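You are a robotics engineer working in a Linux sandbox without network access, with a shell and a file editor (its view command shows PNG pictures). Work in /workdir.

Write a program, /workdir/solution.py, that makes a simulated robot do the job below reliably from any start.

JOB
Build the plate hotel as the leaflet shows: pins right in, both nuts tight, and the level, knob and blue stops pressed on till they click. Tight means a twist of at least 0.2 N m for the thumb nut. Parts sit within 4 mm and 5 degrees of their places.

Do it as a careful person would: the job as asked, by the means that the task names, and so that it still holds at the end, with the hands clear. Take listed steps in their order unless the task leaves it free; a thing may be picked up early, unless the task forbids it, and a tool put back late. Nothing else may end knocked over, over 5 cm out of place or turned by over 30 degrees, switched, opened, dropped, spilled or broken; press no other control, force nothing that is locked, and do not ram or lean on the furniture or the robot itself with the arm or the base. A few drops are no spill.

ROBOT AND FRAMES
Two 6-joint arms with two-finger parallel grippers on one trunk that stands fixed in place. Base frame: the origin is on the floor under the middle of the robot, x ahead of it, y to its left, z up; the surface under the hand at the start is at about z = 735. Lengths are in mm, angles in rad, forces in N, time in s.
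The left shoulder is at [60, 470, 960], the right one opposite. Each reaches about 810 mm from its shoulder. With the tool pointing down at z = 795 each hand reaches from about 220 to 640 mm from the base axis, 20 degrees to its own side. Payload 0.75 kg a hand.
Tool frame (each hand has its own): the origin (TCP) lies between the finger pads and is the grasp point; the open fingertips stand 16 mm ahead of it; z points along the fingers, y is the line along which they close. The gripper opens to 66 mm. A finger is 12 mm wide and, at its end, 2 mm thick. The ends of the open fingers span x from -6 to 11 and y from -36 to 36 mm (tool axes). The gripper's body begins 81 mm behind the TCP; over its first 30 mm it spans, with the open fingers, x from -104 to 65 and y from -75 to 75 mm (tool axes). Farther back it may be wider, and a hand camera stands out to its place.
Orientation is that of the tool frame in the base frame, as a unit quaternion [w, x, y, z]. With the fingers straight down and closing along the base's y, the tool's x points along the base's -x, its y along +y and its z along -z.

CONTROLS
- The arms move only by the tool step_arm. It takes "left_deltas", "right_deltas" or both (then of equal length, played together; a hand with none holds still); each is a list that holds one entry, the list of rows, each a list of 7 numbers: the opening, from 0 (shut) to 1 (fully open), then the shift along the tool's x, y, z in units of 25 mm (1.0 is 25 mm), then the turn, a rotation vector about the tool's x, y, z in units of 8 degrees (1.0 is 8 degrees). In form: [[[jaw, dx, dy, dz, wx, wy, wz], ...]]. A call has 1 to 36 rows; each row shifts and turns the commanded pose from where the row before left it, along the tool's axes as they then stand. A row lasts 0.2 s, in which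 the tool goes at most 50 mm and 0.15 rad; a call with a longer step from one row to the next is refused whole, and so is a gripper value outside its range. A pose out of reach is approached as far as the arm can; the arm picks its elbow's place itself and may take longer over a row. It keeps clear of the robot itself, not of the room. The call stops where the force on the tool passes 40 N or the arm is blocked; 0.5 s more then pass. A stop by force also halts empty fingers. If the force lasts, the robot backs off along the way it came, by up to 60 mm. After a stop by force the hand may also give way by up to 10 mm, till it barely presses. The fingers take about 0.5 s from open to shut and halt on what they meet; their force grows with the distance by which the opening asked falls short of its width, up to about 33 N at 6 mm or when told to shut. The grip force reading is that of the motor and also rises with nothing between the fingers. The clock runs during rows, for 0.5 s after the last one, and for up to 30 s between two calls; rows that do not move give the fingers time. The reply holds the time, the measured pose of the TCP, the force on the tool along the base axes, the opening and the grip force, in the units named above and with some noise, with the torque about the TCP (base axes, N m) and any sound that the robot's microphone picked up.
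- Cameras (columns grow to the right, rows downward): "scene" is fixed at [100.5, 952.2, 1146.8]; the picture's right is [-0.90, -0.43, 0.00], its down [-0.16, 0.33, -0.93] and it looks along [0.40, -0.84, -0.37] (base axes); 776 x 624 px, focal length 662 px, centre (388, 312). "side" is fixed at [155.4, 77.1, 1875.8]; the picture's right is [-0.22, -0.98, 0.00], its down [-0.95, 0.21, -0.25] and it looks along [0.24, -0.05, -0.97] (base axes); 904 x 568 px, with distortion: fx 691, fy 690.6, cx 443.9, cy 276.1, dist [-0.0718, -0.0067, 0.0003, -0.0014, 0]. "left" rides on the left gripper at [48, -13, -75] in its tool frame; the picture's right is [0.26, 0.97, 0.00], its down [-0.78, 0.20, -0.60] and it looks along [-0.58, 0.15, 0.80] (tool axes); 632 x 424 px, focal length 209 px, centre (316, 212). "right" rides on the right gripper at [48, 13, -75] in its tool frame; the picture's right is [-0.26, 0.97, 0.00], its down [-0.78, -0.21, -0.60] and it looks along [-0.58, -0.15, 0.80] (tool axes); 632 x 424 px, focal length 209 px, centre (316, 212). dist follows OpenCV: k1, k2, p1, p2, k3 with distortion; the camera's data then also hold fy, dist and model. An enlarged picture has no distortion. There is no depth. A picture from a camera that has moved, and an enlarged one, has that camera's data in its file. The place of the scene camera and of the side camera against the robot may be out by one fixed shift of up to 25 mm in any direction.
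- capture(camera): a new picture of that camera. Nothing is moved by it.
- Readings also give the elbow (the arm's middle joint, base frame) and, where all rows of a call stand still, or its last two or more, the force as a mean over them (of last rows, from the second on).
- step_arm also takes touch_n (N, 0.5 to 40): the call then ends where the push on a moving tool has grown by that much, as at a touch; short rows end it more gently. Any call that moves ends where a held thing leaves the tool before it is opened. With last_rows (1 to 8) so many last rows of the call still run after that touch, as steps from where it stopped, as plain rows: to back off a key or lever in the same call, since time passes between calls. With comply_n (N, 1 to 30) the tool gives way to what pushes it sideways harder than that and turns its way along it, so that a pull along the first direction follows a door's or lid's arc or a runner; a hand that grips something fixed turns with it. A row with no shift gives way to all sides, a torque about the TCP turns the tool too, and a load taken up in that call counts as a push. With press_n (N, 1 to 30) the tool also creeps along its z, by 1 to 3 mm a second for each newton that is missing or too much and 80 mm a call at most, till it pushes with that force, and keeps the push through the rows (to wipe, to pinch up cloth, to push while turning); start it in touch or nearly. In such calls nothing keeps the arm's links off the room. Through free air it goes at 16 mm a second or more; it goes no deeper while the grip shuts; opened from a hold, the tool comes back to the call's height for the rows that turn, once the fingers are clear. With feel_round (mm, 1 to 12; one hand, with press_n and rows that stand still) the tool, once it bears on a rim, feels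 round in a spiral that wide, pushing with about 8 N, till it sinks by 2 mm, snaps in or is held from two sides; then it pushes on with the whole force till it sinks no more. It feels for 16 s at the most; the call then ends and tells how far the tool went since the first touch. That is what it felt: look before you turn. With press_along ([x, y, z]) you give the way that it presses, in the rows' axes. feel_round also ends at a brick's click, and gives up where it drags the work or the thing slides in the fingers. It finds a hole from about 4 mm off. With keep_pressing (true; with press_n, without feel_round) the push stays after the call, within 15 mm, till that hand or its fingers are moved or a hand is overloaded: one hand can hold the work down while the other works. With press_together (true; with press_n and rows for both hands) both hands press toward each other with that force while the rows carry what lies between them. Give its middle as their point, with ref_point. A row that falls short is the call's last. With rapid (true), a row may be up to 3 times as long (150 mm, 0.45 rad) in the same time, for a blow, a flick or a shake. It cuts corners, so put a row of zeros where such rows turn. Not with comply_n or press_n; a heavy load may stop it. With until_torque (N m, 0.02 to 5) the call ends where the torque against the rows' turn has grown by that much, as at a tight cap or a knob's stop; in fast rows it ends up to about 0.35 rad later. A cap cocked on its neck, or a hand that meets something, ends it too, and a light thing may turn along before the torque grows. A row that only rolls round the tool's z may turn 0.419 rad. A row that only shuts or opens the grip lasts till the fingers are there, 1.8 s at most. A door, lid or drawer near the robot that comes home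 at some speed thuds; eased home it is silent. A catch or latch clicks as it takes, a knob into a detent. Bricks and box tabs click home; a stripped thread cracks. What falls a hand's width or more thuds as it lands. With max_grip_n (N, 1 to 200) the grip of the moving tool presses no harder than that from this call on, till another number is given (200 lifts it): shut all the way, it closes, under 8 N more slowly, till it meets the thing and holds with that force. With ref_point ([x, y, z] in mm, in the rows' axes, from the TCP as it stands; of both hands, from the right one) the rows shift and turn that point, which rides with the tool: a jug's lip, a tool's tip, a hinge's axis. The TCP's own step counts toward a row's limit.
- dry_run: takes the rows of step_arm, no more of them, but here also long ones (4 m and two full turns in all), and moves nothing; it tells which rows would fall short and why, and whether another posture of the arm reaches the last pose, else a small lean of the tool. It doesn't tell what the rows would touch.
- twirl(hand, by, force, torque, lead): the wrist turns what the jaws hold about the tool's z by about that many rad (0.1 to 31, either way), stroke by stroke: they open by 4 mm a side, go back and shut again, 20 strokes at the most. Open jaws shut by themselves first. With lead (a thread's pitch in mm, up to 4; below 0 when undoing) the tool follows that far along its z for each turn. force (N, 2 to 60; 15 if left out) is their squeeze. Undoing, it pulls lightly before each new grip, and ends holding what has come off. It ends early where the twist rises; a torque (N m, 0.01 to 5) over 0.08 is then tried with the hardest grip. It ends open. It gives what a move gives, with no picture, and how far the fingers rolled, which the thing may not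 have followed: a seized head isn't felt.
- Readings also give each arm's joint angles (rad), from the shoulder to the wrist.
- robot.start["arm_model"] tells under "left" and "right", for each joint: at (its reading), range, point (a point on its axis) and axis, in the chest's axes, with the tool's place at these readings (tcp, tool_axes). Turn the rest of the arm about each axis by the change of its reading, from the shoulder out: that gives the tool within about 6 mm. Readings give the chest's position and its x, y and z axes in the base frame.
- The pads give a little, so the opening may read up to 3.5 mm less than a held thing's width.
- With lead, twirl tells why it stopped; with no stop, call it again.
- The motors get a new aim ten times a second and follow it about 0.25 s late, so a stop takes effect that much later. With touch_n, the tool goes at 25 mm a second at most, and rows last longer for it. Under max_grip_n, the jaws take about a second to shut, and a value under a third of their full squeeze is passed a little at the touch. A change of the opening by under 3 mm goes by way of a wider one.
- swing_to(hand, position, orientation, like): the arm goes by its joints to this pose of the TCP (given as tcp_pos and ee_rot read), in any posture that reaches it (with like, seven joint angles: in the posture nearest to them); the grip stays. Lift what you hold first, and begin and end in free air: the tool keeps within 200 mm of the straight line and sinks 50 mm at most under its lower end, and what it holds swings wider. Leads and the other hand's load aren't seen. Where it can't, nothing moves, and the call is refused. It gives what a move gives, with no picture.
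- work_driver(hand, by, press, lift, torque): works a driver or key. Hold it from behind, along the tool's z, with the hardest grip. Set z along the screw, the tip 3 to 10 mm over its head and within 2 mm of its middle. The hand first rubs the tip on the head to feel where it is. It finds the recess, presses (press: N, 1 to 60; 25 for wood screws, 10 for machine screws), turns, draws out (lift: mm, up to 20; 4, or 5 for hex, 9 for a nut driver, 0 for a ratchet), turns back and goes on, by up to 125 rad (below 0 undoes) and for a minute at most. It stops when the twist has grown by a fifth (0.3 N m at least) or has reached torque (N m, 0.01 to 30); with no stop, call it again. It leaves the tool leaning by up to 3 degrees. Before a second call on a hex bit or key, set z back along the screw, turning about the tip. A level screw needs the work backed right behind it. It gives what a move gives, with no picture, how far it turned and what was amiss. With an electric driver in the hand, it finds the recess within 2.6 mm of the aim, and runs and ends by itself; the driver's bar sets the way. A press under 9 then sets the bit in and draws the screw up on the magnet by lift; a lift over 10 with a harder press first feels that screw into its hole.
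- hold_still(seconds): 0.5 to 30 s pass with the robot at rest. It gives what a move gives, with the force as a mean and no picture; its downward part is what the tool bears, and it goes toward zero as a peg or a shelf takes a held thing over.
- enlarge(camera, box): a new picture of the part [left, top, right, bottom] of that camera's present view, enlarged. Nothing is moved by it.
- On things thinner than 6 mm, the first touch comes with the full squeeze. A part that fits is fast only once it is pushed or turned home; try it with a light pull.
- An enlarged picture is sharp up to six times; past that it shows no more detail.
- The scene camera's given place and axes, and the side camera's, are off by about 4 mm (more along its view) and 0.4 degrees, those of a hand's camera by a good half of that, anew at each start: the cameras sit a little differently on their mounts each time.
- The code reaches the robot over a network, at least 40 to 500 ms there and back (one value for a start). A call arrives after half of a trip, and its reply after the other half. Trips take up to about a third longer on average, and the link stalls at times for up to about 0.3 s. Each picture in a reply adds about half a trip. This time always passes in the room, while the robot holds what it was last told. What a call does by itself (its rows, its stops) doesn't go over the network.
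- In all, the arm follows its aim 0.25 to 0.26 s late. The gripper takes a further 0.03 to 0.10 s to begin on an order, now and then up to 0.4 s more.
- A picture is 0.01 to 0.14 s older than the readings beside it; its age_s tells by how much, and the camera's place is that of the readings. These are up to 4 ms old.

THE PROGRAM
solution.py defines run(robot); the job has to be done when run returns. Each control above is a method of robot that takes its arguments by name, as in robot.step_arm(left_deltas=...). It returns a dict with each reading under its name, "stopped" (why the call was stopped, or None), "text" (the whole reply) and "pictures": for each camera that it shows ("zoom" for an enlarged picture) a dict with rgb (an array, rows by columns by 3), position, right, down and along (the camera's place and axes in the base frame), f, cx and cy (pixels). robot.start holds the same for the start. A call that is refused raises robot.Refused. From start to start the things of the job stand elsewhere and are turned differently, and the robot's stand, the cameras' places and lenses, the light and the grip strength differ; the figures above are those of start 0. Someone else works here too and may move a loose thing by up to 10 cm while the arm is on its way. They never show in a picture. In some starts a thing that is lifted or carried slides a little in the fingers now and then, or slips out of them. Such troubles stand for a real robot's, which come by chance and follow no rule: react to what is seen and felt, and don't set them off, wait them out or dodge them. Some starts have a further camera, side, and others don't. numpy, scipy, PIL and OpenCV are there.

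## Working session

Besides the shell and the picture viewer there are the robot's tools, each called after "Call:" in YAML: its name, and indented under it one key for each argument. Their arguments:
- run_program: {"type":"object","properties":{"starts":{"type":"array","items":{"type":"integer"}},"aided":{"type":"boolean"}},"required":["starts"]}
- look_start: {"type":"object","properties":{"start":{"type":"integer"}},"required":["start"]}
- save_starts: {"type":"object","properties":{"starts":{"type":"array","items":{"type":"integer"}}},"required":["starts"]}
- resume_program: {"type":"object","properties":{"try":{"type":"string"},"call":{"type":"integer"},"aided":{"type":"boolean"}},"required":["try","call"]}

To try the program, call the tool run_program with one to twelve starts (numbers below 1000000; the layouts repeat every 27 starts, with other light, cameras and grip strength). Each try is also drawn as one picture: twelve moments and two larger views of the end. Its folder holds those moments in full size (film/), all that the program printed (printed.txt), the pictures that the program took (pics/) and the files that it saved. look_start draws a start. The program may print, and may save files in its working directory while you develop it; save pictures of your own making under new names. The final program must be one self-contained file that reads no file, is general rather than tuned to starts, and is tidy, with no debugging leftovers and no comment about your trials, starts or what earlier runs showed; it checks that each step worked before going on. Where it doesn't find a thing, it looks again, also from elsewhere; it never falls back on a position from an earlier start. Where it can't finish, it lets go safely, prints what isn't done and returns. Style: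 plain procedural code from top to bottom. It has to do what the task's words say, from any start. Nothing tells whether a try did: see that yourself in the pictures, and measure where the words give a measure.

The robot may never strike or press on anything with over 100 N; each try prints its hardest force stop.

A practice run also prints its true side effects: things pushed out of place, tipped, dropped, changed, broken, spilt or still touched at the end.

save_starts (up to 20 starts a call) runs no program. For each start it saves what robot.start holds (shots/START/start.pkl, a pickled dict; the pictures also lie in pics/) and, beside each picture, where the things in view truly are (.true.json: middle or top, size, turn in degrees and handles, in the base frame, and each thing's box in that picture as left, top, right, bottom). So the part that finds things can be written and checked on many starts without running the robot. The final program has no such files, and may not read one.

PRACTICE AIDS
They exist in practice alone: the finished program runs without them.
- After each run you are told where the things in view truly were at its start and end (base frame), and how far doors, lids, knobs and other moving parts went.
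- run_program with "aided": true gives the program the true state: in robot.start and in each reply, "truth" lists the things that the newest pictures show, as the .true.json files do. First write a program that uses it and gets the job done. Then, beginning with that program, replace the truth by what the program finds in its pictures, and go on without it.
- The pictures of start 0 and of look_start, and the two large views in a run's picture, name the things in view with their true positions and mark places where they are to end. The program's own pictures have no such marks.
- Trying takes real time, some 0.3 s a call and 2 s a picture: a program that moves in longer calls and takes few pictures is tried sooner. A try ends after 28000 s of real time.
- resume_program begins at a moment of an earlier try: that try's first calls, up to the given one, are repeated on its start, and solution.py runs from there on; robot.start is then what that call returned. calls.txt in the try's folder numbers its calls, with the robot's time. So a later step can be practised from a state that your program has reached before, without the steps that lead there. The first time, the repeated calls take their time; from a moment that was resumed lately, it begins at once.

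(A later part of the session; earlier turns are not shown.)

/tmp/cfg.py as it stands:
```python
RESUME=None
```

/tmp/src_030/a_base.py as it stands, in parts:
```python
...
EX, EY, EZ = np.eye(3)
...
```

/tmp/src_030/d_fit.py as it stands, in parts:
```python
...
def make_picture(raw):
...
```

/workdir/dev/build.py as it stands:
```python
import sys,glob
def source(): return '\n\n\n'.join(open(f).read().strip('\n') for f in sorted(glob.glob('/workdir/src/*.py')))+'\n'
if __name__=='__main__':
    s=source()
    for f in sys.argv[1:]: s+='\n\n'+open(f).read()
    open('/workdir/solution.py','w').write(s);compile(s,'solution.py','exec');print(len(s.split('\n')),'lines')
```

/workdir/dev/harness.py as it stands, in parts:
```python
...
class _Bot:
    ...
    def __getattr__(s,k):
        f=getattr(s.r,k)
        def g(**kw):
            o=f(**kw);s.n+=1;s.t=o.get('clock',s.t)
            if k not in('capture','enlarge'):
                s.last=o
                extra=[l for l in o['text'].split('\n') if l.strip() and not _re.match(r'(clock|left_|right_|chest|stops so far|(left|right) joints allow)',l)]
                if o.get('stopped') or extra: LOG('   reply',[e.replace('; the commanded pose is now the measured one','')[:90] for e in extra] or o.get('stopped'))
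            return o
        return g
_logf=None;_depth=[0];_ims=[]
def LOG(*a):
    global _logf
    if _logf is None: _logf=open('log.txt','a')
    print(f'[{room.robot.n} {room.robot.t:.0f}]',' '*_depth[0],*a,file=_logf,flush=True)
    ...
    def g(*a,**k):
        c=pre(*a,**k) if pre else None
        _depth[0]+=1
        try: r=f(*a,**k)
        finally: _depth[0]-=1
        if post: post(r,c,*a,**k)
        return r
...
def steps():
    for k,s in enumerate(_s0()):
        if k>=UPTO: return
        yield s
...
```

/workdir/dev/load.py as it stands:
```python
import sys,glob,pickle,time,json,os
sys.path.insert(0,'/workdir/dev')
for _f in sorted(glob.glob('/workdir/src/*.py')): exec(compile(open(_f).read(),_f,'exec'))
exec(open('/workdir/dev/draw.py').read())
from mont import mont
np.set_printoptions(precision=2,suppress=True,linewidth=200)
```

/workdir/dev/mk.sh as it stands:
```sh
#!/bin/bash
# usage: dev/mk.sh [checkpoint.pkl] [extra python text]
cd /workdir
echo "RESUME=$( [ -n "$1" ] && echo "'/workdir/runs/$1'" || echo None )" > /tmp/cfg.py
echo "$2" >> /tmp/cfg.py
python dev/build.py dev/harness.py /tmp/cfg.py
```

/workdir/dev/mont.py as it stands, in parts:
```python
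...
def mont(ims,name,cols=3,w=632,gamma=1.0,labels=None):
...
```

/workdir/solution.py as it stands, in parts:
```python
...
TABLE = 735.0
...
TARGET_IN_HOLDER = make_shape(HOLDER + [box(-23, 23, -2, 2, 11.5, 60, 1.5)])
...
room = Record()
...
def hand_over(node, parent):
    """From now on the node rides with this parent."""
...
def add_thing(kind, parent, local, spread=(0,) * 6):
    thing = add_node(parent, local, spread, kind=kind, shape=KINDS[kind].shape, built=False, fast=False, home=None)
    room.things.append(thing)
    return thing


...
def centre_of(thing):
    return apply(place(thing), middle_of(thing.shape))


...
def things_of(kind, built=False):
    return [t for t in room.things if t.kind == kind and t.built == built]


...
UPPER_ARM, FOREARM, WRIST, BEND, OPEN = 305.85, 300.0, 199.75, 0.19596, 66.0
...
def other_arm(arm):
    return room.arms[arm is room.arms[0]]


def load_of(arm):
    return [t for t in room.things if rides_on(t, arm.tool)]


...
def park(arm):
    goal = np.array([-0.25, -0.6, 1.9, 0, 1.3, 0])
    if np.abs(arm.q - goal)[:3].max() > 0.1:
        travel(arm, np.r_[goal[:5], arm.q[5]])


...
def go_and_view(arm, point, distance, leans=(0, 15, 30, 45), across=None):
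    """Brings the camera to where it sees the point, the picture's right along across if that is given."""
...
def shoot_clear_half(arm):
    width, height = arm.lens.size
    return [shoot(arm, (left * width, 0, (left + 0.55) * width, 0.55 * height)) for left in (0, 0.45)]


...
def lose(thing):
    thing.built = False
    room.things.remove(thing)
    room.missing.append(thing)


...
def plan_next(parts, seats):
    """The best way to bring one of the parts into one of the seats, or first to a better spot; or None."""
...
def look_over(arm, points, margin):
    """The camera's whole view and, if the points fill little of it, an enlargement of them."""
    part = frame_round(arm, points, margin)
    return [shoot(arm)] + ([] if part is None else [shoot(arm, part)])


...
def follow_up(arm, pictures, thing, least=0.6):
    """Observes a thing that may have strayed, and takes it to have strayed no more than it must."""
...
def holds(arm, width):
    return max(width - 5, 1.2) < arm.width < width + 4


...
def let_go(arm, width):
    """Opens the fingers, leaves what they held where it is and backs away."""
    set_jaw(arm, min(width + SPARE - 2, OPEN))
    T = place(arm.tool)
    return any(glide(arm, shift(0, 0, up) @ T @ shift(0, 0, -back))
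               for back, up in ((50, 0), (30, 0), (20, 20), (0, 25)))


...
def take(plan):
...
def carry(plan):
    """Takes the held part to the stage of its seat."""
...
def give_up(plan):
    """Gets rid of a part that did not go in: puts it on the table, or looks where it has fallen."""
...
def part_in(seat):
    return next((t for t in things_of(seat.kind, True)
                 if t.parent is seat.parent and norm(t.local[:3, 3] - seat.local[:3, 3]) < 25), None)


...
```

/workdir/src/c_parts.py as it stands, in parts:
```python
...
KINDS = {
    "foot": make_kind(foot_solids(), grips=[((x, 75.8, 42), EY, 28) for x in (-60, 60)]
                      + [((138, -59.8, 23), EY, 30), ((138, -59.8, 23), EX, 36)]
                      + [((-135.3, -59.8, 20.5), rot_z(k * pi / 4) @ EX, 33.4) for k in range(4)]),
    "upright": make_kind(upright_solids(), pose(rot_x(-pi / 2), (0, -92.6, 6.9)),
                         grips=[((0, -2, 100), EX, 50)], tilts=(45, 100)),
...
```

```bash
cd /workdir; python - <<'E'
s=open('dev/harness.py').read()
s=s.replace("""        def g(**kw):
            o=f(**kw);""","""        def g(**kw):
            if k=='step_arm': _maybe_drop(kw)
            o=f(**kw);s.truth=o.get('truth') or getattr(s,'truth',None);""")
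s=s.replace("_logf=None;","""_drop={};_rs=np.random.RandomState(int(_time.time()*1e3)%2**31)
def _maybe_drop(kw):
    \"\"\"Opens the fingers for a moment at a random row of a carry, to practise what follows a drop.\"\"\"
    fr=_sys._getframe(2);names=[]
    while fr: names.append(fr.f_code.co_name);fr=fr.f_back
    if not _drop.get('armed') or not ('carry' in names or ('take' in names and 'grasp' not in names and _rs.rand()<0.25)): return
    for arm in room.arms:
        rows=kw.get(arm.name+'_deltas',[[]])[0]
        if len(rows)>4 and load_of(arm):
            k=_rs.randint(2,len(rows)-1) if 'carry' in names else len(rows)-2
            for r in rows[k:k+2]: r[0]=min(1,(arm.width+7)/OPEN)
            del rows[k+3:]
            rows+=[[0.,0,0,0,0,0,0]]*min(3,36-len(rows));_drop.clear();_drop['done']=arm;LOG('TEST DROP',load_of(arm)[0].kind,'row',k,'in',[n for n in names if n in('carry','take')])
_tr0=take_reply
def take_reply(reply):
    if _drop.pop('done',None): reply['stopped']='test drop'
    return _tr0(reply)
def SHOT(tag,arm,pictures,**more):
    import copy
    shapes=[(t,t.shape) for t in room.things+room.missing]
    for t,_ in shapes: t.shape='T' if t.shape is TARGET_IN_HOLDER else None
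    _os.makedirs('dumps',exist_ok=True)
    _pk.dump(dict(room={k:v for k,v in vars(room).items() if k!='robot'},arm=arm.name,truth=getattr(room.robot,'truth',None),pictures=[(cv2.imencode('.png',p.rgb)[1],p.f,p.centre) for p in pictures],**more),open(f'dumps/{room.robot.n:04d}_{tag}.pkl','wb'))
    for t,s in shapes: t.shape=s
_logf=None;""")
open('dev/harness.py','w').write(s)
open('dev/x_drop.py','w').write('''
OVERLAYS=False
def press_in_again(p): pass
def CK(tag=''): pass
def build():
    for kind in ('level','knob','stop','nut'):
        part=min(things_of(kind),key=lambda t:centre_of(t)[0]);arm=room.arms[int(centre_of(part)[1]<0)];park(other_arm(arm))
        for lean in (20,45,60,70):
            if go_and_view(arm,centre_of(part),140,(lean,)):
                ps=look_over(arm,[centre_of(part)],28);follow_up(arm,ps,part);SHOT('geo_'+kind,arm,ps,part=room.things.index(part))
    for name,seats in steps():
        for seat in seats:
            if part_in(seat): continue
            kind=seat.kind
            plan=things_of(kind) and plan_next(things_of(kind),[seat])
            if plan:
                _drop['armed']=1
                if take(plan):
                    arm,part=plan.arm,plan.part
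                    if _drop: carry(plan)
                    if not holds(arm,plan.width):
                        at=centre_of(part);hand_over(part,None);lose(part);let_go(arm,plan.width);LOG('DROPPED',kind,at.round())
                        for distance,leans in (330,(0,15,30)),(230,(15,30,45)):
                            if go_and_view(arm,(*at[:2],TABLE),distance,leans): SHOT('drop_'+kind,arm,shoot_clear_half(arm),at=at)
                    else: give_up(plan)
                _drop.clear()
            ghost=add_thing(kind,seat.parent,seat.local);ghost.built=ghost.ghost=True
''')
E
bash dev/mk.sh "" "$(cat dev/x_drop.py)"; python -c "import ast;ast.parse(open('solution.py').read())"
```

```text
2362 lines
```

Call:
run_program:
  starts: [3,5,9,12,17,23]
  aided: true

```text
start 3: the program ran to its end; ended at 324 s after 218 calls; force stops 0; side effects: none; picture: runs/032_start3/film.png
truly, at the start (base frame, mm): hotel foot middle [455.0, -30.0, 762.0], turned -90.0 degrees; slotted upright middle [485.0, 281.0, 747.0], turned 6.0 degrees; locking pin middle [278.0, 101.0, 743.0], turned -68.0 degrees; plate nest middle [334.0, 262.0, 755.0], turned -82.0 degrees; plate nest middle [365.0, 478.0, 755.0], turned 88.0 degrees; slotted upright middle [478.0, -333.0, 747.0], turned 178.0 degrees; locking pin middle [270.0, -159.0, 743.0], turned -100.0 degrees; plate nest middle [324.0, -268.0, 755.0], turned -100.0 degrees; plate nest middle [344.0, -476.0, 755.0], turned -36.0 degrees; tie bar middle [272.0, -45.0, 746.0], turned -109.0 degrees; target post middle [743.0, -216.0, 764.0], turned -5.0 degrees; camera target middle [568.0, -467.0, 771.0], turned -13.0 degrees; thumb nut middle [621.0, 176.0, 744.0], turned -64.0 degrees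; plate stop middle [574.0, 201.0, 744.0], turned -4.0 degrees; plate stop middle [565.0, 267.0, 744.0], turned -21.0 degrees; thumb nut middle [590.0, -247.0, 744.0], turned 53.0 degrees
truly, at the end (base frame, mm): hotel foot middle [455.0, -30.0, 762.0], turned -90.0 degrees; slotted upright middle [491.0, 264.0, 747.0], turned -3.0 degrees; locking pin middle [280.0, 99.0, 743.0], turned -68.0 degrees; plate nest middle [334.0, 262.0, 755.0], turned -82.0 degrees; plate nest middle [365.0, 478.0, 755.0], turned 88.0 degrees; slotted upright middle [480.0, -332.0, 747.0], turned 178.0 degrees; locking pin middle [281.0, -98.0, 743.0], turned -20.0 degrees; plate nest middle [324.0, -268.0, 755.0], turned -100.0 degrees; plate nest middle [344.0, -476.0, 755.0], turned -36.0 degrees; tie bar middle [511.0, -454.0, 744.0], turned 50.0 degrees; target post middle [743.0, -216.0, 764.0], turned -5.0 degrees; camera target middle [569.0, -467.0, 771.0], turned -13.0 degrees; thumb nut middle [622.0, 174.0, 744.0], turned -64.0 degrees; plate stop middle [574.0, 201.0, 744.0], turned -4.0 degrees; plate stop middle [565.0, 267.0, 744.0], turned -21.0 degrees; thumb nut middle [421.0, -138.0, 764.0], turned -169.0 degrees
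  File "solution.py", line 2326, in run
    room.robot=bot;_run0(bot)
                   ~~~~~^^^^^
  File "solution.py", line 2192, in run
    build()
    ~~~~~^^
  File "solution.py", line 2345, in build
    for name,seats in steps():
                      ~~~~~^^
  File "solution.py", line 2306, in steps
    for k,s in enumerate(_s0()):
               ~~~~~~~~~^^^^^^^
  File "solution.py", line 2167, in steps
    press_in_again(pin)
    ~~~~~~~~~~~~~~^^^^^
  File "solution.py", line 2251, in g
    try: r=f(*a,**k)
           ~^^^^^^^^
  File "solution.py", line 2249, in g
    c=pre(*a,**k) if pre else None
      ~~~^^^^^^^^
  File "solution.py", line 2298, in <lambda>
    _wrap('press_in_again',lambda p:(CK('again'),_cur.update(plan=p.plan)))
                                                                  ^^^^^^
AttributeError: 'types.SimpleNamespace' object has no attribute 'plan'

calls 218 t 324 built 8

start 5: the program ran to its end; ended at 407 s after 232 calls; force stops 0; side effects: none; picture: runs/032_start5/film.png
truly, at the start (base frame, mm): hotel foot middle [455.0, -30.0, 762.0], turned -90.0 degrees; slotted upright middle [496.0, 264.0, 747.0], turned 4.0 degrees; locking pin middle [296.0, 148.0, 743.0], turned -91.0 degrees; plate nest middle [322.0, 246.0, 755.0], turned 75.0 degrees; plate nest middle [320.0, 443.0, 755.0], turned 5.0 degrees; slotted upright middle [492.0, -323.0, 747.0], turned -180.0 degrees; locking pin middle [303.0, -189.0, 743.0], turned -81.0 degrees; plate nest middle [334.0, -305.0, 755.0], turned -114.0 degrees; plate nest middle [332.0, -505.0, 755.0], turned -77.0 degrees; tie bar middle [268.0, -45.0, 746.0], turned -97.0 degrees; target post middle [485.0, -537.0, 764.0], turned -66.0 degrees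; camera target middle [572.0, -422.0, 771.0], turned -4.0 degrees; thumb nut middle [617.0, 118.0, 744.0], turned -43.0 degrees; plate stop middle [570.0, 168.0, 744.0], turned -2.0 degrees; plate stop middle [586.0, 302.0, 744.0], turned -94.0 degrees; thumb nut middle [550.0, -269.0, 744.0], turned -145.0 degrees
truly, at the end (base frame, mm): hotel foot middle [464.0, -38.0, 762.0], turned -94.0 degrees; slotted upright middle [539.0, 17.0, 853.0], turned -94.0 degrees; locking pin middle [409.0, 154.0, 748.0], turned 162.0 degrees; plate nest middle [322.0, 246.0, 755.0], turned 75.0 degrees; plate nest middle [320.0, 443.0, 755.0], turned 5.0 degrees; slotted upright middle [472.0, -325.0, 747.0], turned -161.0 degrees; locking pin middle [475.0, -213.0, 750.0], turned -97.0 degrees; plate nest middle [334.0, -305.0, 755.0], turned -114.0 degrees; plate nest middle [332.0, -505.0, 755.0], turned -77.0 degrees; tie bar middle [268.0, -47.0, 746.0], turned -93.0 degrees; target post middle [485.0, -537.0, 764.0], turned -66.0 degrees; camera target middle [572.0, -422.0, 771.0], turned -4.0 degrees; thumb nut middle [612.0, 53.0, 744.0], turned -34.0 degrees; plate stop middle [570.0, 168.0, 744.0], turned -2.0 degrees; plate stop middle [586.0, 302.0, 744.0], turned -94.0 degrees; thumb nut middle [575.0, -64.0, 748.0], turned 133.0 degrees
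  File "solution.py", line 2326, in run
    room.robot=bot;_run0(bot)
                   ~~~~~^^^^^
  File "solution.py", line 2192, in run
    build()
    ~~~~~^^
  File "solution.py", line 2345, in build
    for name,seats in steps():
                      ~~~~~^^
  File "solution.py", line 2306, in steps
    for k,s in enumerate(_s0()):
               ~~~~~~~~~^^^^^^^
  File "solution.py", line 2167, in steps
    press_in_again(pin)
    ~~~~~~~~~~~~~~^^^^^
  File "solution.py", line 2251, in g
    try: r=f(*a,**k)
           ~^^^^^^^^
  File "solution.py", line 2249, in g
    c=pre(*a,**k) if pre else None
      ~~~^^^^^^^^
  File "solution.py", line 2298, in <lambda>
    _wrap('press_in_again',lambda p:(CK('again'),_cur.update(plan=p.plan)))
                                                                  ^^^^^^
AttributeError: 'types.SimpleNamespace' object has no attribute 'plan'

calls 232 t 406 built 8

start 9: the program ran to its end; ended at 379 s after 225 calls; force stops 0; side effects: none; picture: runs/032_start9/film.png
truly, at the start (base frame, mm): hotel foot middle [455.0, -30.0, 762.0], turned -90.0 degrees; slotted upright middle [521.0, 261.0, 747.0], turned 5.0 degrees; locking pin middle [297.0, 138.0, 743.0], turned -90.0 degrees; plate nest middle [363.0, 236.0, 755.0], turned -89.0 degrees; plate nest middle [341.0, 389.0, 755.0], turned 121.0 degrees; slotted upright middle [469.0, -322.0, 747.0], turned -179.0 degrees; locking pin middle [299.0, -148.0, 743.0], turned -90.0 degrees; plate nest middle [336.0, -275.0, 755.0], turned -85.0 degrees; plate nest middle [312.0, -423.0, 755.0], turned -90.0 degrees; tie bar middle [265.0, -12.0, 746.0], turned -76.0 degrees; target post middle [401.0, -557.0, 764.0], turned 175.0 degrees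; camera target middle [464.0, -468.0, 771.0], turned -1.0 degrees; thumb nut middle [603.0, 122.0, 744.0], turned 31.0 degrees; plate stop middle [586.0, 243.0, 744.0], turned -77.0 degrees; plate stop middle [613.0, 171.0, 744.0], turned 99.0 degrees; thumb nut middle [581.0, -282.0, 744.0], turned 179.0 degrees
truly, at the end (base frame, mm): hotel foot middle [455.0, -30.0, 762.0], turned -90.0 degrees; slotted upright middle [554.0, 247.0, 747.0], turned -18.0 degrees; locking pin middle [381.0, 185.0, 743.0], turned -119.0 degrees; plate nest middle [363.0, 236.0, 755.0], turned -89.0 degrees; plate nest middle [341.0, 389.0, 755.0], turned 121.0 degrees; slotted upright middle [468.0, -323.0, 747.0], turned -179.0 degrees; locking pin middle [295.0, -151.0, 743.0], turned -90.0 degrees; plate nest middle [336.0, -275.0, 755.0], turned -85.0 degrees; plate nest middle [312.0, -423.0, 755.0], turned -90.0 degrees; tie bar middle [265.0, -15.0, 746.0], turned -77.0 degrees; target post middle [401.0, -557.0, 764.0], turned 175.0 degrees; camera target middle [464.0, -468.0, 771.0], turned -1.0 degrees; thumb nut middle [611.0, 100.0, 744.0], turned 84.0 degrees; plate stop middle [596.0, 262.0, 744.0], turned -84.0 degrees; plate stop middle [627.0, 115.0, 744.0], turned 103.0 degrees; thumb nut middle [591.0, -152.0, 744.0], turned 38.0 degrees
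  File "solution.py", line 2326, in run
    room.robot=bot;_run0(bot)
                   ~~~~~^^^^^
  File "solution.py", line 2192, in run
    build()
    ~~~~~^^
  File "solution.py", line 2345, in build
    for name,seats in steps():
                      ~~~~~^^
  File "solution.py", line 2306, in steps
    for k,s in enumerate(_s0()):
               ~~~~~~~~~^^^^^^^
  File "solution.py", line 2167, in steps
    press_in_again(pin)
    ~~~~~~~~~~~~~~^^^^^
  File "solution.py", line 2251, in g
    try: r=f(*a,**k)
           ~^^^^^^^^
  File "solution.py", line 2249, in g
    c=pre(*a,**k) if pre else None
      ~~~^^^^^^^^
  File "solution.py", line 2298, in <lambda>
    _wrap('press_in_again',lambda p:(CK('again'),_cur.update(plan=p.plan)))
                                                                  ^^^^^^
AttributeError: 'types.SimpleNamespace' object has no attribute 'plan'

calls 225 t 378 built 8

start 12: the program ran to its end; ended at 318 s after 210 calls; force stops 0; side effects: none; picture: runs/032_start12/film.png
truly, at the start (base frame, mm): hotel foot middle [455.0, -30.0, 762.0], turned -90.0 degrees; slotted upright middle [479.0, 314.0, 747.0], turned -5.0 degrees; locking pin middle [305.0, 98.0, 743.0], turned -104.0 degrees; plate nest middle [338.0, 230.0, 755.0], turned -88.0 degrees; plate nest middle [326.0, 394.0, 755.0], turned -41.0 degrees; slotted upright middle [481.0, -322.0, 747.0], turned 178.0 degrees; locking pin middle [275.0, -133.0, 743.0], turned -90.0 degrees; plate nest middle [351.0, -269.0, 755.0], turned -87.0 degrees; plate nest middle [292.0, -430.0, 755.0], turned 177.0 degrees; tie bar middle [263.0, -19.0, 746.0], turned -85.0 degrees; target post middle [402.0, -420.0, 764.0], turned 155.0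 degrees; camera target middle [647.0, -467.0, 771.0], turned 5.0 degrees; thumb nut middle [615.0, 110.0, 744.0], turned 113.0 degrees; plate stop middle [567.0, 212.0, 744.0], turned -19.0 degrees; plate stop middle [617.0, 322.0, 744.0], turned -51.0 degrees; thumb nut middle [669.0, -188.0, 744.0], turned 73.0 degrees
truly, at the end (base frame, mm): hotel foot middle [455.0, -30.0, 762.0], turned -90.0 degrees; slotted upright middle [474.0, 315.0, 747.0], turned -6.0 degrees; locking pin middle [339.0, 92.0, 743.0], turned 170.0 degrees; plate nest middle [338.0, 230.0, 755.0], turned -88.0 degrees; plate nest middle [326.0, 394.0, 755.0], turned -41.0 degrees; slotted upright middle [483.0, -322.0, 747.0], turned 179.0 degrees; locking pin middle [591.0, -335.0, 743.0], turned 135.0 degrees; plate nest middle [351.0, -269.0, 755.0], turned -87.0 degrees; plate nest middle [292.0, -430.0, 755.0], turned 177.0 degrees; tie bar middle [365.0, 50.0, 760.0], turned -82.0 degrees; target post middle [402.0, -420.0, 764.0], turned 155.0 degrees; camera target middle [647.0, -467.0, 771.0], turned 5.0 degrees; thumb nut middle [623.0, 112.0, 744.0], turned 22.0 degrees; plate stop middle [567.0, 212.0, 744.0], turned -19.0 degrees; plate stop middle [617.0, 322.0, 744.0], turned -51.0 degrees; thumb nut middle [669.0, -188.0, 744.0], turned 73.0 degrees
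  File "solution.py", line 2326, in run
    room.robot=bot;_run0(bot)
                   ~~~~~^^^^^
  File "solution.py", line 2192, in run
    build()
    ~~~~~^^
  File "solution.py", line 2345, in build
    for name,seats in steps():
                      ~~~~~^^
  File "solution.py", line 2306, in steps
    for k,s in enumerate(_s0()):
               ~~~~~~~~~^^^^^^^
  File "solution.py", line 2167, in steps
    press_in_again(pin)
    ~~~~~~~~~~~~~~^^^^^
  File "solution.py", line 2251, in g
    try: r=f(*a,**k)
           ~^^^^^^^^
  File "solution.py", line 2249, in g
    c=pre(*a,**k) if pre else None
      ~~~^^^^^^^^
  File "solution.py", line 2298, in <lambda>
    _wrap('press_in_again',lambda p:(CK('again'),_cur.update(plan=p.plan)))
                                                                  ^^^^^^
AttributeError: 'types.SimpleNamespace' object has no attribute 'plan'

calls 210 t 318 built 8

start 17: the program ran to its end; ended at 338 s after 221 calls; force stops 0; side effects: none; picture: runs/032_start17/film.png
truly, at the start (base frame, mm): hotel foot middle [455.0, -30.0, 762.0], turned -90.0 degrees; slotted upright middle [484.0, 303.0, 747.0], turned 3.0 degrees; locking pin middle [282.0, 99.0, 743.0], turned -118.0 degrees; plate nest middle [323.0, 244.0, 755.0], turned -104.0 degrees; plate nest middle [346.0, 387.0, 755.0], turned -88.0 degrees; slotted upright middle [475.0, -376.0, 747.0], turned -180.0 degrees; locking pin middle [258.0, -186.0, 743.0], turned -88.0 degrees; plate nest middle [331.0, -278.0, 755.0], turned -84.0 degrees; plate nest middle [289.0, -488.0, 755.0], turned -28.0 degrees; tie bar middle [272.0, -48.0, 746.0], turned 69.0 degrees; target post middle [655.0, -415.0, 764.0], turned 159.0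 degrees; camera target middle [570.0, -507.0, 771.0], turned 27.0 degrees; thumb nut middle [554.0, 199.0, 744.0], turned 137.0 degrees; plate stop middle [612.0, 239.0, 744.0], turned -39.0 degrees; plate stop middle [572.0, 285.0, 744.0], turned 130.0 degrees; thumb nut middle [678.0, -209.0, 744.0], turned 133.0 degrees
truly, at the end (base frame, mm): hotel foot middle [455.0, -30.0, 762.0], turned -90.0 degrees; slotted upright middle [492.0, 284.0, 747.0], turned -3.0 degrees; locking pin middle [291.0, 118.0, 743.0], turned -37.0 degrees; plate nest middle [323.0, 244.0, 755.0], turned -104.0 degrees; plate nest middle [346.0, 387.0, 755.0], turned -88.0 degrees; slotted upright middle [475.0, -375.0, 747.0], turned -179.0 degrees; locking pin middle [287.0, -142.0, 743.0], turned 84.0 degrees; plate nest middle [331.0, -278.0, 755.0], turned -84.0 degrees; plate nest middle [289.0, -488.0, 755.0], turned -28.0 degrees; tie bar middle [278.0, -35.0, 746.0], turned 69.0 degrees; target post middle [655.0, -415.0, 764.0], turned 159.0 degrees; camera target middle [570.0, -507.0, 771.0], turned 27.0 degrees; thumb nut middle [598.0, 41.0, 748.0], turned 98.0 degrees; plate stop middle [622.0, 300.0, 744.0], turned -26.0 degrees; plate stop middle [572.0, 285.0, 744.0], turned 130.0 degrees; thumb nut middle [781.0, -173.0, 744.0], turned 135.0 degrees
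  File "solution.py", line 2326, in run
    room.robot=bot;_run0(bot)
                   ~~~~~^^^^^
  File "solution.py", line 2192, in run
    build()
    ~~~~~^^
  File "solution.py", line 2345, in build
    for name,seats in steps():
                      ~~~~~^^
  File "solution.py", line 2306, in steps
    for k,s in enumerate(_s0()):
               ~~~~~~~~~^^^^^^^
  File "solution.py", line 2167, in steps
    press_in_again(pin)
    ~~~~~~~~~~~~~~^^^^^
  File "solution.py", line 2251, in g
    try: r=f(*a,**k)
           ~^^^^^^^^
  File "solution.py", line 2249, in g
    c=pre(*a,**k) if pre else None
      ~~~^^^^^^^^
  File "solution.py", line 2298, in <lambda>
    _wrap('press_in_again',lambda p:(CK('again'),_cur.update(plan=p.plan)))
                                                                  ^^^^^^
AttributeError: 'types.SimpleNamespace' object has no attribute 'plan'

calls 221 t 338 built 8

start 23: the program ran to its end; ended at 424 s after 215 calls; force stops 0; side effects: none; picture: runs/032_start23/film.png
truly, at the start (base frame, mm): hotel foot middle [455.0, -30.0, 762.0], turned -90.0 degrees; slotted upright middle [490.0, 260.0, 747.0], turned 7.0 degrees; locking pin middle [295.0, 109.0, 743.0], turned -95.0 degrees; plate nest middle [313.0, 221.0, 755.0], turned -89.0 degrees; plate nest middle [393.0, 437.0, 755.0], turned 85.0 degrees; slotted upright middle [531.0, -323.0, 747.0], turned 179.0 degrees; locking pin middle [304.0, -164.0, 743.0], turned -74.0 degrees; plate nest middle [342.0, -268.0, 755.0], turned -84.0 degrees; plate nest middle [379.0, -463.0, 755.0], turned 38.0 degrees; tie bar middle [295.0, -46.0, 746.0], turned -71.0 degrees; target post middle [665.0, -456.0, 764.0], turned 25.0 degrees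; camera target middle [529.0, -472.0, 771.0], turned 7.0 degrees; thumb nut middle [582.0, 185.0, 744.0], turned -60.0 degrees; plate stop middle [629.0, 219.0, 744.0], turned -150.0 degrees; plate stop middle [560.0, 245.0, 744.0], turned 7.0 degrees; thumb nut middle [659.0, -173.0, 744.0], turned 68.0 degrees
truly, at the end (base frame, mm): hotel foot middle [455.0, -30.0, 762.0], turned -90.0 degrees; slotted upright middle [489.0, 258.0, 747.0], turned 6.0 degrees; locking pin middle [365.0, 308.0, 743.0], turned 175.0 degrees; plate nest middle [313.0, 221.0, 755.0], turned -89.0 degrees; plate nest middle [393.0, 437.0, 755.0], turned 85.0 degrees; slotted upright middle [531.0, -324.0, 747.0], turned -179.0 degrees; locking pin middle [353.0, -328.0, 743.0], turned 179.0 degrees; plate nest middle [342.0, -266.0, 755.0], turned -84.0 degrees; plate nest middle [379.0, -463.0, 755.0], turned 38.0 degrees; tie bar middle [386.0, 3.0, 760.0], turned -74.0 degrees; target post middle [665.0, -456.0, 764.0], turned 25.0 degrees; camera target middle [529.0, -472.0, 771.0], turned 7.0 degrees; thumb nut middle [584.0, 186.0, 744.0], turned -59.0 degrees; plate stop middle [629.0, 219.0, 744.0], turned -150.0 degrees; plate stop middle [560.0, 245.0, 744.0], turned 7.0 degrees; thumb nut middle [725.0, -149.0, 748.0], turned 114.0 degrees
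  File "solution.py", line 2326, in run
    room.robot=bot;_run0(bot)
                   ~~~~~^^^^^
  File "solution.py", line 2192, in run
    build()
    ~~~~~^^
  File "solution.py", line 2345, in build
    for name,seats in steps():
                      ~~~~~^^
  File "solution.py", line 2306, in steps
    for k,s in enumerate(_s0()):
               ~~~~~~~~~^^^^^^^
  File "solution.py", line 2167, in steps
    press_in_again(pin)
    ~~~~~~~~~~~~~~^^^^^
  File "solution.py", line 2251, in g
    try: r=f(*a,**k)
           ~^^^^^^^^
  File "solution.py", line 2249, in g
    c=pre(*a,**k) if pre else None
      ~~~^^^^^^^^
  File "solution.py", line 2298, in <lambda>
    _wrap('press_in_again',lambda p:(CK('again'),_cur.update(plan=p.plan)))
                                                                  ^^^^^^
AttributeError: 'types.SimpleNamespace' object has no attribute 'plan'

calls 215 t 422 built 8
```

```bash
cd /workdir; sed -i "s/_cur.update(plan=p.plan)))/_cur.update(plan=getattr(p,'plan',None))))/" dev/harness.py; sed -e "s/for kind in ('level','knob','stop','nut'):/for kind in ():/" -e "s/plan=things_of(kind) and plan_next/plan=kind in ('nest','stop','post','level','target') and things_of(kind) and plan_next/" dev/x_drop.py > dev/x_drop2.py; bash dev/mk.sh "" "$(cat dev/x_drop2.py)"; python -c "import ast;ast.parse(open('solution.py').read())"; ls runs/032_start3/dumps; du -sh runs/032_start3/dumps
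```

```text
2362 lines
0042_geo_level.pkl
0045_geo_level.pkl
0048_geo_knob.pkl
0051_geo_knob.pkl
0054_geo_stop.pkl
0057_geo_stop.pkl
0061_geo_nut.pkl
0064_geo_nut.pkl
0067_geo_nut.pkl
0084_drop_upright.pkl
0087_drop_upright.pkl
0103_drop_upright.pkl
0106_drop_upright.pkl
0121_drop_pin.pkl
0124_drop_pin.pkl
0140_drop_pin.pkl
0143_drop_pin.pkl
0158_drop_bar.pkl
0161_drop_bar.pkl
0177_drop_nut.pkl
0180_drop_nut.pkl
0196_drop_nut.pkl
0199_drop_nut.pkl
0215_drop_knob.pkl
0218_drop_knob.pkl
24M	runs/032_start3/dumps
```

Call:
run_program:
  starts: [3,5,9,12,17,23]
  aided: true

```text
start 3: the program ran to its end; ended at 373 s after 249 calls; force stops 0; side effects: none; picture: runs/033_start3/film.png
truly, at the start (base frame, mm): hotel foot middle [455.0, -30.0, 762.0], turned -90.0 degrees; slotted upright middle [485.0, 281.0, 747.0], turned 6.0 degrees; locking pin middle [278.0, 101.0, 743.0], turned -68.0 degrees; plate nest middle [334.0, 262.0, 755.0], turned -82.0 degrees; plate nest middle [365.0, 478.0, 755.0], turned 88.0 degrees; slotted upright middle [478.0, -333.0, 747.0], turned 178.0 degrees; locking pin middle [270.0, -159.0, 743.0], turned -100.0 degrees; plate nest middle [324.0, -268.0, 755.0], turned -100.0 degrees; plate nest middle [344.0, -476.0, 755.0], turned -36.0 degrees; tie bar middle [272.0, -45.0, 746.0], turned -109.0 degrees; target post middle [743.0, -216.0, 764.0], turned -5.0 degrees; camera target middle [568.0, -467.0, 771.0], turned -13.0 degrees; thumb nut middle [621.0, 176.0, 744.0], turned -64.0 degrees; plate stop middle [574.0, 201.0, 744.0], turned -4.0 degrees; plate stop middle [565.0, 267.0, 744.0], turned -21.0 degrees; thumb nut middle [590.0, -247.0, 744.0], turned 53.0 degrees
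truly, at the end (base frame, mm): hotel foot middle [455.0, -30.0, 762.0], turned -90.0 degrees; slotted upright middle [485.0, 281.0, 747.0], turned 7.0 degrees; locking pin middle [278.0, 101.0, 743.0], turned -68.0 degrees; plate nest middle [383.0, 179.0, 755.0], turned -99.0 degrees; plate nest middle [404.0, 390.0, 762.0], turned 43.0 degrees; slotted upright middle [479.0, -332.0, 747.0], turned 179.0 degrees; locking pin middle [270.0, -159.0, 743.0], turned -100.0 degrees; plate nest middle [348.0, -244.0, 755.0], turned -86.0 degrees; plate nest middle [390.0, -475.0, 755.0], turned -40.0 degrees; tie bar middle [272.0, -45.0, 746.0], turned -109.0 degrees; target post middle [532.0, -294.0, 753.0], turned 146.0 degrees; camera target middle [286.0, -425.0, 737.0], turned -27.0 degrees; thumb nut middle [621.0, 176.0, 744.0], turned -64.0 degrees; plate stop middle [664.0, 35.0, 744.0], turned -145.0 degrees; plate stop middle [374.0, 7.0, 758.0], turned 39.0 degrees; thumb nut middle [590.0, -247.0, 744.0], turned 53.0 degrees
calls 249 t 373 built 19

start 5: the program ran to its end; ended at 450 s after 247 calls; force stops 0; side effects: ph stop1 on the floor; picture: runs/033_start5/film.png
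truly, at the start (base frame, mm): hotel foot middle [455.0, -30.0, 762.0], turned -90.0 degrees; slotted upright middle [496.0, 264.0, 747.0], turned 4.0 degrees; locking pin middle [296.0, 148.0, 743.0], turned -91.0 degrees; plate nest middle [322.0, 246.0, 755.0], turned 75.0 degrees; plate nest middle [320.0, 443.0, 755.0], turned 5.0 degrees; slotted upright middle [492.0, -323.0, 747.0], turned -180.0 degrees; locking pin middle [303.0, -189.0, 743.0], turned -81.0 degrees; plate nest middle [334.0, -305.0, 755.0], turned -114.0 degrees; plate nest middle [332.0, -505.0, 755.0], turned -77.0 degrees; tie bar middle [268.0, -45.0, 746.0], turned -97.0 degrees; target post middle [485.0, -537.0, 764.0], turned -66.0 degrees; camera target middle [572.0, -422.0, 771.0], turned -4.0 degrees; thumb nut middle [617.0, 118.0, 744.0], turned -43.0 degrees; plate stop middle [570.0, 168.0, 744.0], turned -2.0 degrees; plate stop middle [586.0, 302.0, 744.0], turned -94.0 degrees; thumb nut middle [550.0, -269.0, 744.0], turned -145.0 degrees
truly, at the end (base frame, mm): hotel foot middle [455.0, -30.0, 762.0], turned -90.0 degrees; slotted upright middle [496.0, 264.0, 747.0], turned 4.0 degrees; locking pin middle [296.0, 148.0, 743.0], turned -91.0 degrees; plate nest middle [415.0, 13.0, 762.0], turned -86.0 degrees; plate nest middle [389.0, 339.0, 755.0], turned -26.0 degrees; slotted upright middle [492.0, -323.0, 747.0], turned -180.0 degrees; locking pin middle [303.0, -189.0, 743.0], turned -81.0 degrees; plate nest middle [335.0, -304.0, 755.0], turned -113.0 degrees; plate nest middle [335.0, -509.0, 755.0], turned -12.0 degrees; tie bar middle [268.0, -45.0, 746.0], turned -97.0 degrees; target post middle [367.0, -265.0, 764.0], turned -87.0 degrees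; camera target middle [327.0, -359.0, 737.0], turned 143.0 degrees; thumb nut middle [617.0, 118.0, 744.0], turned -43.0 degrees; plate stop middle [356.0, 30.0, 777.0], turned -35.0 degrees; plate stop middle [587.0, 301.0, 744.0], turned -94.0 degrees; thumb nut middle [550.0, -269.0, 744.0], turned -145.0 degrees
calls 247 t 450 built 19

start 9: the program ran to its end; ended at 426 s after 250 calls; force stops 0; side effects: none; picture: runs/033_start9/film.png
truly, at the start (base frame, mm): hotel foot middle [455.0, -30.0, 762.0], turned -90.0 degrees; slotted upright middle [521.0, 261.0, 747.0], turned 5.0 degrees; locking pin middle [297.0, 138.0, 743.0], turned -90.0 degrees; plate nest middle [363.0, 236.0, 755.0], turned -89.0 degrees; plate nest middle [341.0, 389.0, 755.0], turned 121.0 degrees; slotted upright middle [469.0, -322.0, 747.0], turned -179.0 degrees; locking pin middle [299.0, -148.0, 743.0], turned -90.0 degrees; plate nest middle [336.0, -275.0, 755.0], turned -85.0 degrees; plate nest middle [312.0, -423.0, 755.0], turned -90.0 degrees; tie bar middle [265.0, -12.0, 746.0], turned -76.0 degrees; target post middle [401.0, -557.0, 764.0], turned 175.0 degrees; camera target middle [464.0, -468.0, 771.0], turned -1.0 degrees; thumb nut middle [603.0, 122.0, 744.0], turned 31.0 degrees; plate stop middle [586.0, 243.0, 744.0], turned -77.0 degrees; plate stop middle [613.0, 171.0, 744.0], turned 99.0 degrees; thumb nut middle [581.0, -282.0, 744.0], turned 179.0 degrees
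truly, at the end (base frame, mm): hotel foot middle [455.0, -30.0, 762.0], turned -90.0 degrees; slotted upright middle [521.0, 261.0, 747.0], turned 5.0 degrees; locking pin middle [297.0, 138.0, 743.0], turned -90.0 degrees; plate nest middle [377.0, 88.0, 762.0], turned -78.0 degrees; plate nest middle [347.0, 377.0, 755.0], turned 115.0 degrees; slotted upright middle [469.0, -322.0, 747.0], turned -179.0 degrees; locking pin middle [299.0, -148.0, 743.0], turned -90.0 degrees; plate nest middle [368.0, -248.0, 762.0], turned -85.0 degrees; plate nest middle [296.0, -439.0, 755.0], turned 166.0 degrees; tie bar middle [265.0, -12.0, 746.0], turned -76.0 degrees; target post middle [214.0, -154.0, 750.0], turned -14.0 degrees; camera target middle [464.0, -468.0, 771.0], turned -1.0 degrees; thumb nut middle [603.0, 122.0, 744.0], turned 31.0 degrees; plate stop middle [505.0, -108.0, 761.0], turned -146.0 degrees; plate stop middle [617.0, 170.0, 744.0], turned 99.0 degrees; thumb nut middle [581.0, -282.0, 744.0], turned 179.0 degrees
calls 250 t 426 built 19

start 12: the program ran to its end; ended at 374 s after 234 calls; force stops 1, the hardest at 40 N; side effects: none; picture: runs/033_start12/film.png
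truly, at the start (base frame, mm): hotel foot middle [455.0, -30.0, 762.0], turned -90.0 degrees; slotted upright middle [479.0, 314.0, 747.0], turned -5.0 degrees; locking pin middle [305.0, 98.0, 743.0], turned -104.0 degrees; plate nest middle [338.0, 230.0, 755.0], turned -88.0 degrees; plate nest middle [326.0, 394.0, 755.0], turned -41.0 degrees; slotted upright middle [481.0, -322.0, 747.0], turned 178.0 degrees; locking pin middle [275.0, -133.0, 743.0], turned -90.0 degrees; plate nest middle [351.0, -269.0, 755.0], turned -87.0 degrees; plate nest middle [292.0, -430.0, 755.0], turned 177.0 degrees; tie bar middle [263.0, -19.0, 746.0], turned -85.0 degrees; target post middle [402.0, -420.0, 764.0], turned 155.0 degrees; camera target middle [647.0, -467.0, 771.0], turned 5.0 degrees; thumb nut middle [615.0, 110.0, 744.0], turned 113.0 degrees; plate stop middle [567.0, 212.0, 744.0], turned -19.0 degrees; plate stop middle [617.0, 322.0, 744.0], turned -51.0 degrees; thumb nut middle [669.0, -188.0, 744.0], turned 73.0 degrees
truly, at the end (base frame, mm): hotel foot middle [455.0, -30.0, 762.0], turned -90.0 degrees; slotted upright middle [480.0, 314.0, 747.0], turned -5.0 degrees; locking pin middle [305.0, 98.0, 743.0], turned -104.0 degrees; plate nest middle [350.0, 218.0, 755.0], turned -88.0 degrees; plate nest middle [414.0, 269.0, 778.0], turned -52.0 degrees; slotted upright middle [481.0, -322.0, 747.0], turned 178.0 degrees; locking pin middle [275.0, -133.0, 743.0], turned -90.0 degrees; plate nest middle [347.0, -269.0, 755.0], turned -86.0 degrees; plate nest middle [292.0, -430.0, 755.0], turned 178.0 degrees; tie bar middle [263.0, -19.0, 746.0], turned -85.0 degrees; target post middle [402.0, -421.0, 764.0], turned 156.0 degrees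; camera target middle [313.0, -223.0, 765.0], turned 91.0 degrees; thumb nut middle [615.0, 110.0, 744.0], turned 113.0 degrees; plate stop middle [618.0, 286.0, 744.0], turned -31.0 degrees; plate stop middle [358.0, 23.0, 758.0], turned -81.0 degrees; thumb nut middle [669.0, -188.0, 744.0], turned 73.0 degrees
calls 234 t 374 built 19

start 17: the program ran to its end; ended at 383 s after 249 calls; force stops 0; side effects: none; picture: runs/033_start17/film.png
truly, at the start (base frame, mm): hotel foot middle [455.0, -30.0, 762.0], turned -90.0 degrees; slotted upright middle [484.0, 303.0, 747.0], turned 3.0 degrees; locking pin middle [282.0, 99.0, 743.0], turned -118.0 degrees; plate nest middle [323.0, 244.0, 755.0], turned -104.0 degrees; plate nest middle [346.0, 387.0, 755.0], turned -88.0 degrees; slotted upright middle [475.0, -376.0, 747.0], turned -180.0 degrees; locking pin middle [258.0, -186.0, 743.0], turned -88.0 degrees; plate nest middle [331.0, -278.0, 755.0], turned -84.0 degrees; plate nest middle [289.0, -488.0, 755.0], turned -28.0 degrees; tie bar middle [272.0, -48.0, 746.0], turned 69.0 degrees; target post middle [655.0, -415.0, 764.0], turned 159.0 degrees; camera target middle [570.0, -507.0, 771.0], turned 27.0 degrees; thumb nut middle [554.0, 199.0, 744.0], turned 137.0 degrees; plate stop middle [612.0, 239.0, 744.0], turned -39.0 degrees; plate stop middle [572.0, 285.0, 744.0], turned 130.0 degrees; thumb nut middle [678.0, -209.0, 744.0], turned 133.0 degrees
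truly, at the end (base frame, mm): hotel foot middle [455.0, -30.0, 762.0], turned -90.0 degrees; slotted upright middle [484.0, 303.0, 747.0], turned 3.0 degrees; locking pin middle [282.0, 99.0, 743.0], turned -118.0 degrees; plate nest middle [346.0, 212.0, 755.0], turned -103.0 degrees; plate nest middle [384.0, 381.0, 755.0], turned -77.0 degrees; slotted upright middle [475.0, -376.0, 747.0], turned -180.0 degrees; locking pin middle [258.0, -186.0, 743.0], turned -88.0 degrees; plate nest middle [390.0, -133.0, 762.0], turned -91.0 degrees; plate nest middle [392.0, -411.0, 762.0], turned 68.0 degrees; tie bar middle [272.0, -48.0, 746.0], turned 69.0 degrees; target post middle [563.0, -396.0, 757.0], turned -164.0 degrees; camera target middle [544.0, -453.0, 737.0], turned 21.0 degrees; thumb nut middle [554.0, 199.0, 744.0], turned 137.0 degrees; plate stop middle [643.0, 106.0, 744.0], turned -40.0 degrees; plate stop middle [476.0, 44.0, 758.0], turned -10.0 degrees; thumb nut middle [678.0, -209.0, 744.0], turned 133.0 degrees
calls 249 t 383 built 19

start 23: the program ran to its end; ended at 484 s after 245 calls; force stops 0; side effects: none; picture: runs/033_start23/film.png
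truly, at the start (base frame, mm): hotel foot middle [455.0, -30.0, 762.0], turned -90.0 degrees; slotted upright middle [490.0, 260.0, 747.0], turned 7.0 degrees; locking pin middle [295.0, 109.0, 743.0], turned -95.0 degrees; plate nest middle [313.0, 221.0, 755.0], turned -89.0 degrees; plate nest middle [393.0, 437.0, 755.0], turned 85.0 degrees; slotted upright middle [531.0, -323.0, 747.0], turned 179.0 degrees; locking pin middle [304.0, -164.0, 743.0], turned -74.0 degrees; plate nest middle [342.0, -268.0, 755.0], turned -84.0 degrees; plate nest middle [379.0, -463.0, 755.0], turned 38.0 degrees; tie bar middle [295.0, -46.0, 746.0], turned -71.0 degrees; target post middle [665.0, -456.0, 764.0], turned 25.0 degrees; camera target middle [529.0, -472.0, 771.0], turned 7.0 degrees; thumb nut middle [582.0, 185.0, 744.0], turned -60.0 degrees; plate stop middle [629.0, 219.0, 744.0], turned -150.0 degrees; plate stop middle [560.0, 245.0, 744.0], turned 7.0 degrees; thumb nut middle [659.0, -173.0, 744.0], turned 68.0 degrees
truly, at the end (base frame, mm): hotel foot middle [455.0, -30.0, 762.0], turned -90.0 degrees; slotted upright middle [490.0, 259.0, 747.0], turned 7.0 degrees; locking pin middle [295.0, 109.0, 743.0], turned -95.0 degrees; plate nest middle [366.0, 152.0, 755.0], turned -90.0 degrees; plate nest middle [406.0, 401.0, 760.0], turned 67.0 degrees; slotted upright middle [531.0, -323.0, 747.0], turned 179.0 degrees; locking pin middle [304.0, -164.0, 743.0], turned -74.0 degrees; plate nest middle [342.0, -257.0, 755.0], turned -82.0 degrees; plate nest middle [379.0, -465.0, 755.0], turned 38.0 degrees; tie bar middle [295.0, -46.0, 746.0], turned -71.0 degrees; target post middle [342.0, -357.0, 764.0], turned -116.0 degrees; camera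 target middle [448.0, -329.0, 737.0], turned 39.0 degrees; thumb nut middle [582.0, 185.0, 744.0], turned -60.0 degrees; plate stop middle [463.0, -62.0, 758.0], turned 45.0 degrees; plate stop middle [471.0, -11.0, 758.0], turned 143.0 degrees; thumb nut middle [659.0, -173.0, 744.0], turned 68.0 degrees
calls 245 t 483 built 19
```

```bash
cd /workdir; cat > dev/dumps.py <<'E'
exec(open('/workdir/dev/dims2.py').read())
NAMES={'hotel foot':'foot','slotted upright':'upright','locking pin':'pin','plate nest':'nest','tie bar':'bar','target post':'post','camera target':'target','thumb nut':'nut','plate stop':'stop'}
def load_dump(f):
    d=pickle.load(open(f,'rb'));vars(room).update(d['room'])
    for t in room.things+room.missing: t.shape=TARGET_IN_HOLDER if isinstance(t.shape,str) else KINDS[t.kind].shape
    room.things[:]=[t for t in room.things if not getattr(t,'ghost',0)]
    arm=next(a for a in room.arms if a.name==d['arm'])
    pics=[make_picture(dict(rgb=cv2.imdecode(png,1),f=fl,cx=c[0]+.5,cy=c[1]+.5,right=EX,down=EY,along=EZ,position=(0,0,0))) for png,fl,c in d['pictures']]
    return d,arm,pics
E
cat > /tmp/a.py <<'E'
exec(open('/workdir/dev/dumps.py').read())
fs=sorted(glob.glob('runs/032_*/dumps/*geo_level*'));ims=[]
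for f in fs[:6]:
    d,arm,pics=load_dump(f);ims.append(pics[-1].rgb)
fs=sorted(glob.glob('runs/032_*/dumps/*geo_knob*'))
for f in fs[:3]:
    d,arm,pics=load_dump(f);ims.append(pics[-1].rgb)
mont(ims,'v/a.png',cols=3,w=500)
print(d['truth'][:20] if isinstance(d['truth'],list) else d['truth'])
E
python /tmp/a.py | cut -c1-2500
```

```text
[{'name': 'hotel foot', 'centre': [455.0, -30.0, 762.0], 'size': [330.0, 200.0, 54.0], 'yaw': -90.0, 'tilt': 0, 'foot_top_z': [735.0, 789.0]}, {'name': 'slotted upright', 'centre': [484.0, 303.0, 747.0], 'size': [50.0, 23.0, 208.0], 'yaw': 3.0, 'tilt': 90, 'foot_top_z': [735.0, 758.0]}, {'name': 'locking pin', 'centre': [282.0, 99.0, 743.0], 'size': [18.0, 16.0, 59.0], 'yaw': -118.0, 'tilt': 90, 'foot_top_z': [735.0, 751.0]}, {'name': 'plate nest', 'centre': [323.0, 244.0, 755.0], 'size': [94.0, 171.0, 40.0], 'yaw': -104.0, 'tilt': 0, 'foot_top_z': [735.0, 775.0]}, {'name': 'plate nest', 'centre': [346.0, 387.0, 755.0], 'size': [94.0, 171.0, 40.0], 'yaw': -88.0, 'tilt': 0, 'foot_top_z': [735.0, 775.0]}, {'name': 'slotted upright', 'centre': [475.0, -376.0, 747.0], 'size': [50.0, 23.0, 208.0], 'yaw': -180.0, 'tilt': 90, 'foot_top_z': [735.0, 758.0]}, {'name': 'locking pin', 'centre': [258.0, -186.0, 743.0], 'size': [18.0, 16.0, 59.0], 'yaw': -88.0, 'tilt': 90, 'foot_top_z': [735.0, 751.0]}, {'name': 'plate nest', 'centre': [331.0, -278.0, 755.0], 'size': [94.0, 171.0, 40.0], 'yaw': -84.0, 'tilt': 0, 'foot_top_z': [735.0, 775.0]}, {'name': 'plate nest', 'centre': [289.0, -488.0, 755.0], 'size': [94.0, 171.0, 40.0], 'yaw': -28.0, 'tilt': 0, 'foot_top_z': [735.0, 775.0]}, {'name': 'tie bar', 'centre': [272.0, -48.0, 746.0], 'size': [170.0, 26.0, 22.0], 'yaw': 69.0, 'tilt': 0, 'foot_top_z': [735.0, 757.0]}, {'name': 'target post', 'centre':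 [655.0, -415.0, 764.0], 'size': [53.0, 24.0, 58.0], 'yaw': 159.0, 'tilt': 0, 'foot_top_z': [735.0, 793.0]}, {'name': 'camera target', 'centre': [570.0, -507.0, 771.0], 'size': [46.0, 4.0, 60.0], 'yaw': 27.0, 'tilt': 0, 'foot_top_z': [741.0, 801.0]}, {'name': 'thumb nut', 'centre': [554.0, 199.0, 744.0], 'size': [26.0, 26.0, 18.0], 'yaw': 137.0, 'tilt': 0, 'foot_top_z': [735.0, 753.0]}, {'name': 'plate stop', 'centre': [612.0, 239.0, 744.0], 'size': [18.0, 18.0, 18.0], 'yaw': -39.0, 'tilt': 0, 'foot_top_z': [735.0, 753.0]}, {'name': 'plate stop', 'centre': [572.0, 285.0, 744.0], 'size': [18.0, 18.0, 18.0], 'yaw': 130.0, 'tilt': 0, 'foot_top_z': [735.0, 753.0]}, {'name': 'thumb nut', 'centre': [678.0, -209.0, 744.0], 'size': [26.0, 26.0, 18.0], 'yaw': 133.0, 'tilt': 0, 'foot_top_z': [735.0, 753.0]}]
```

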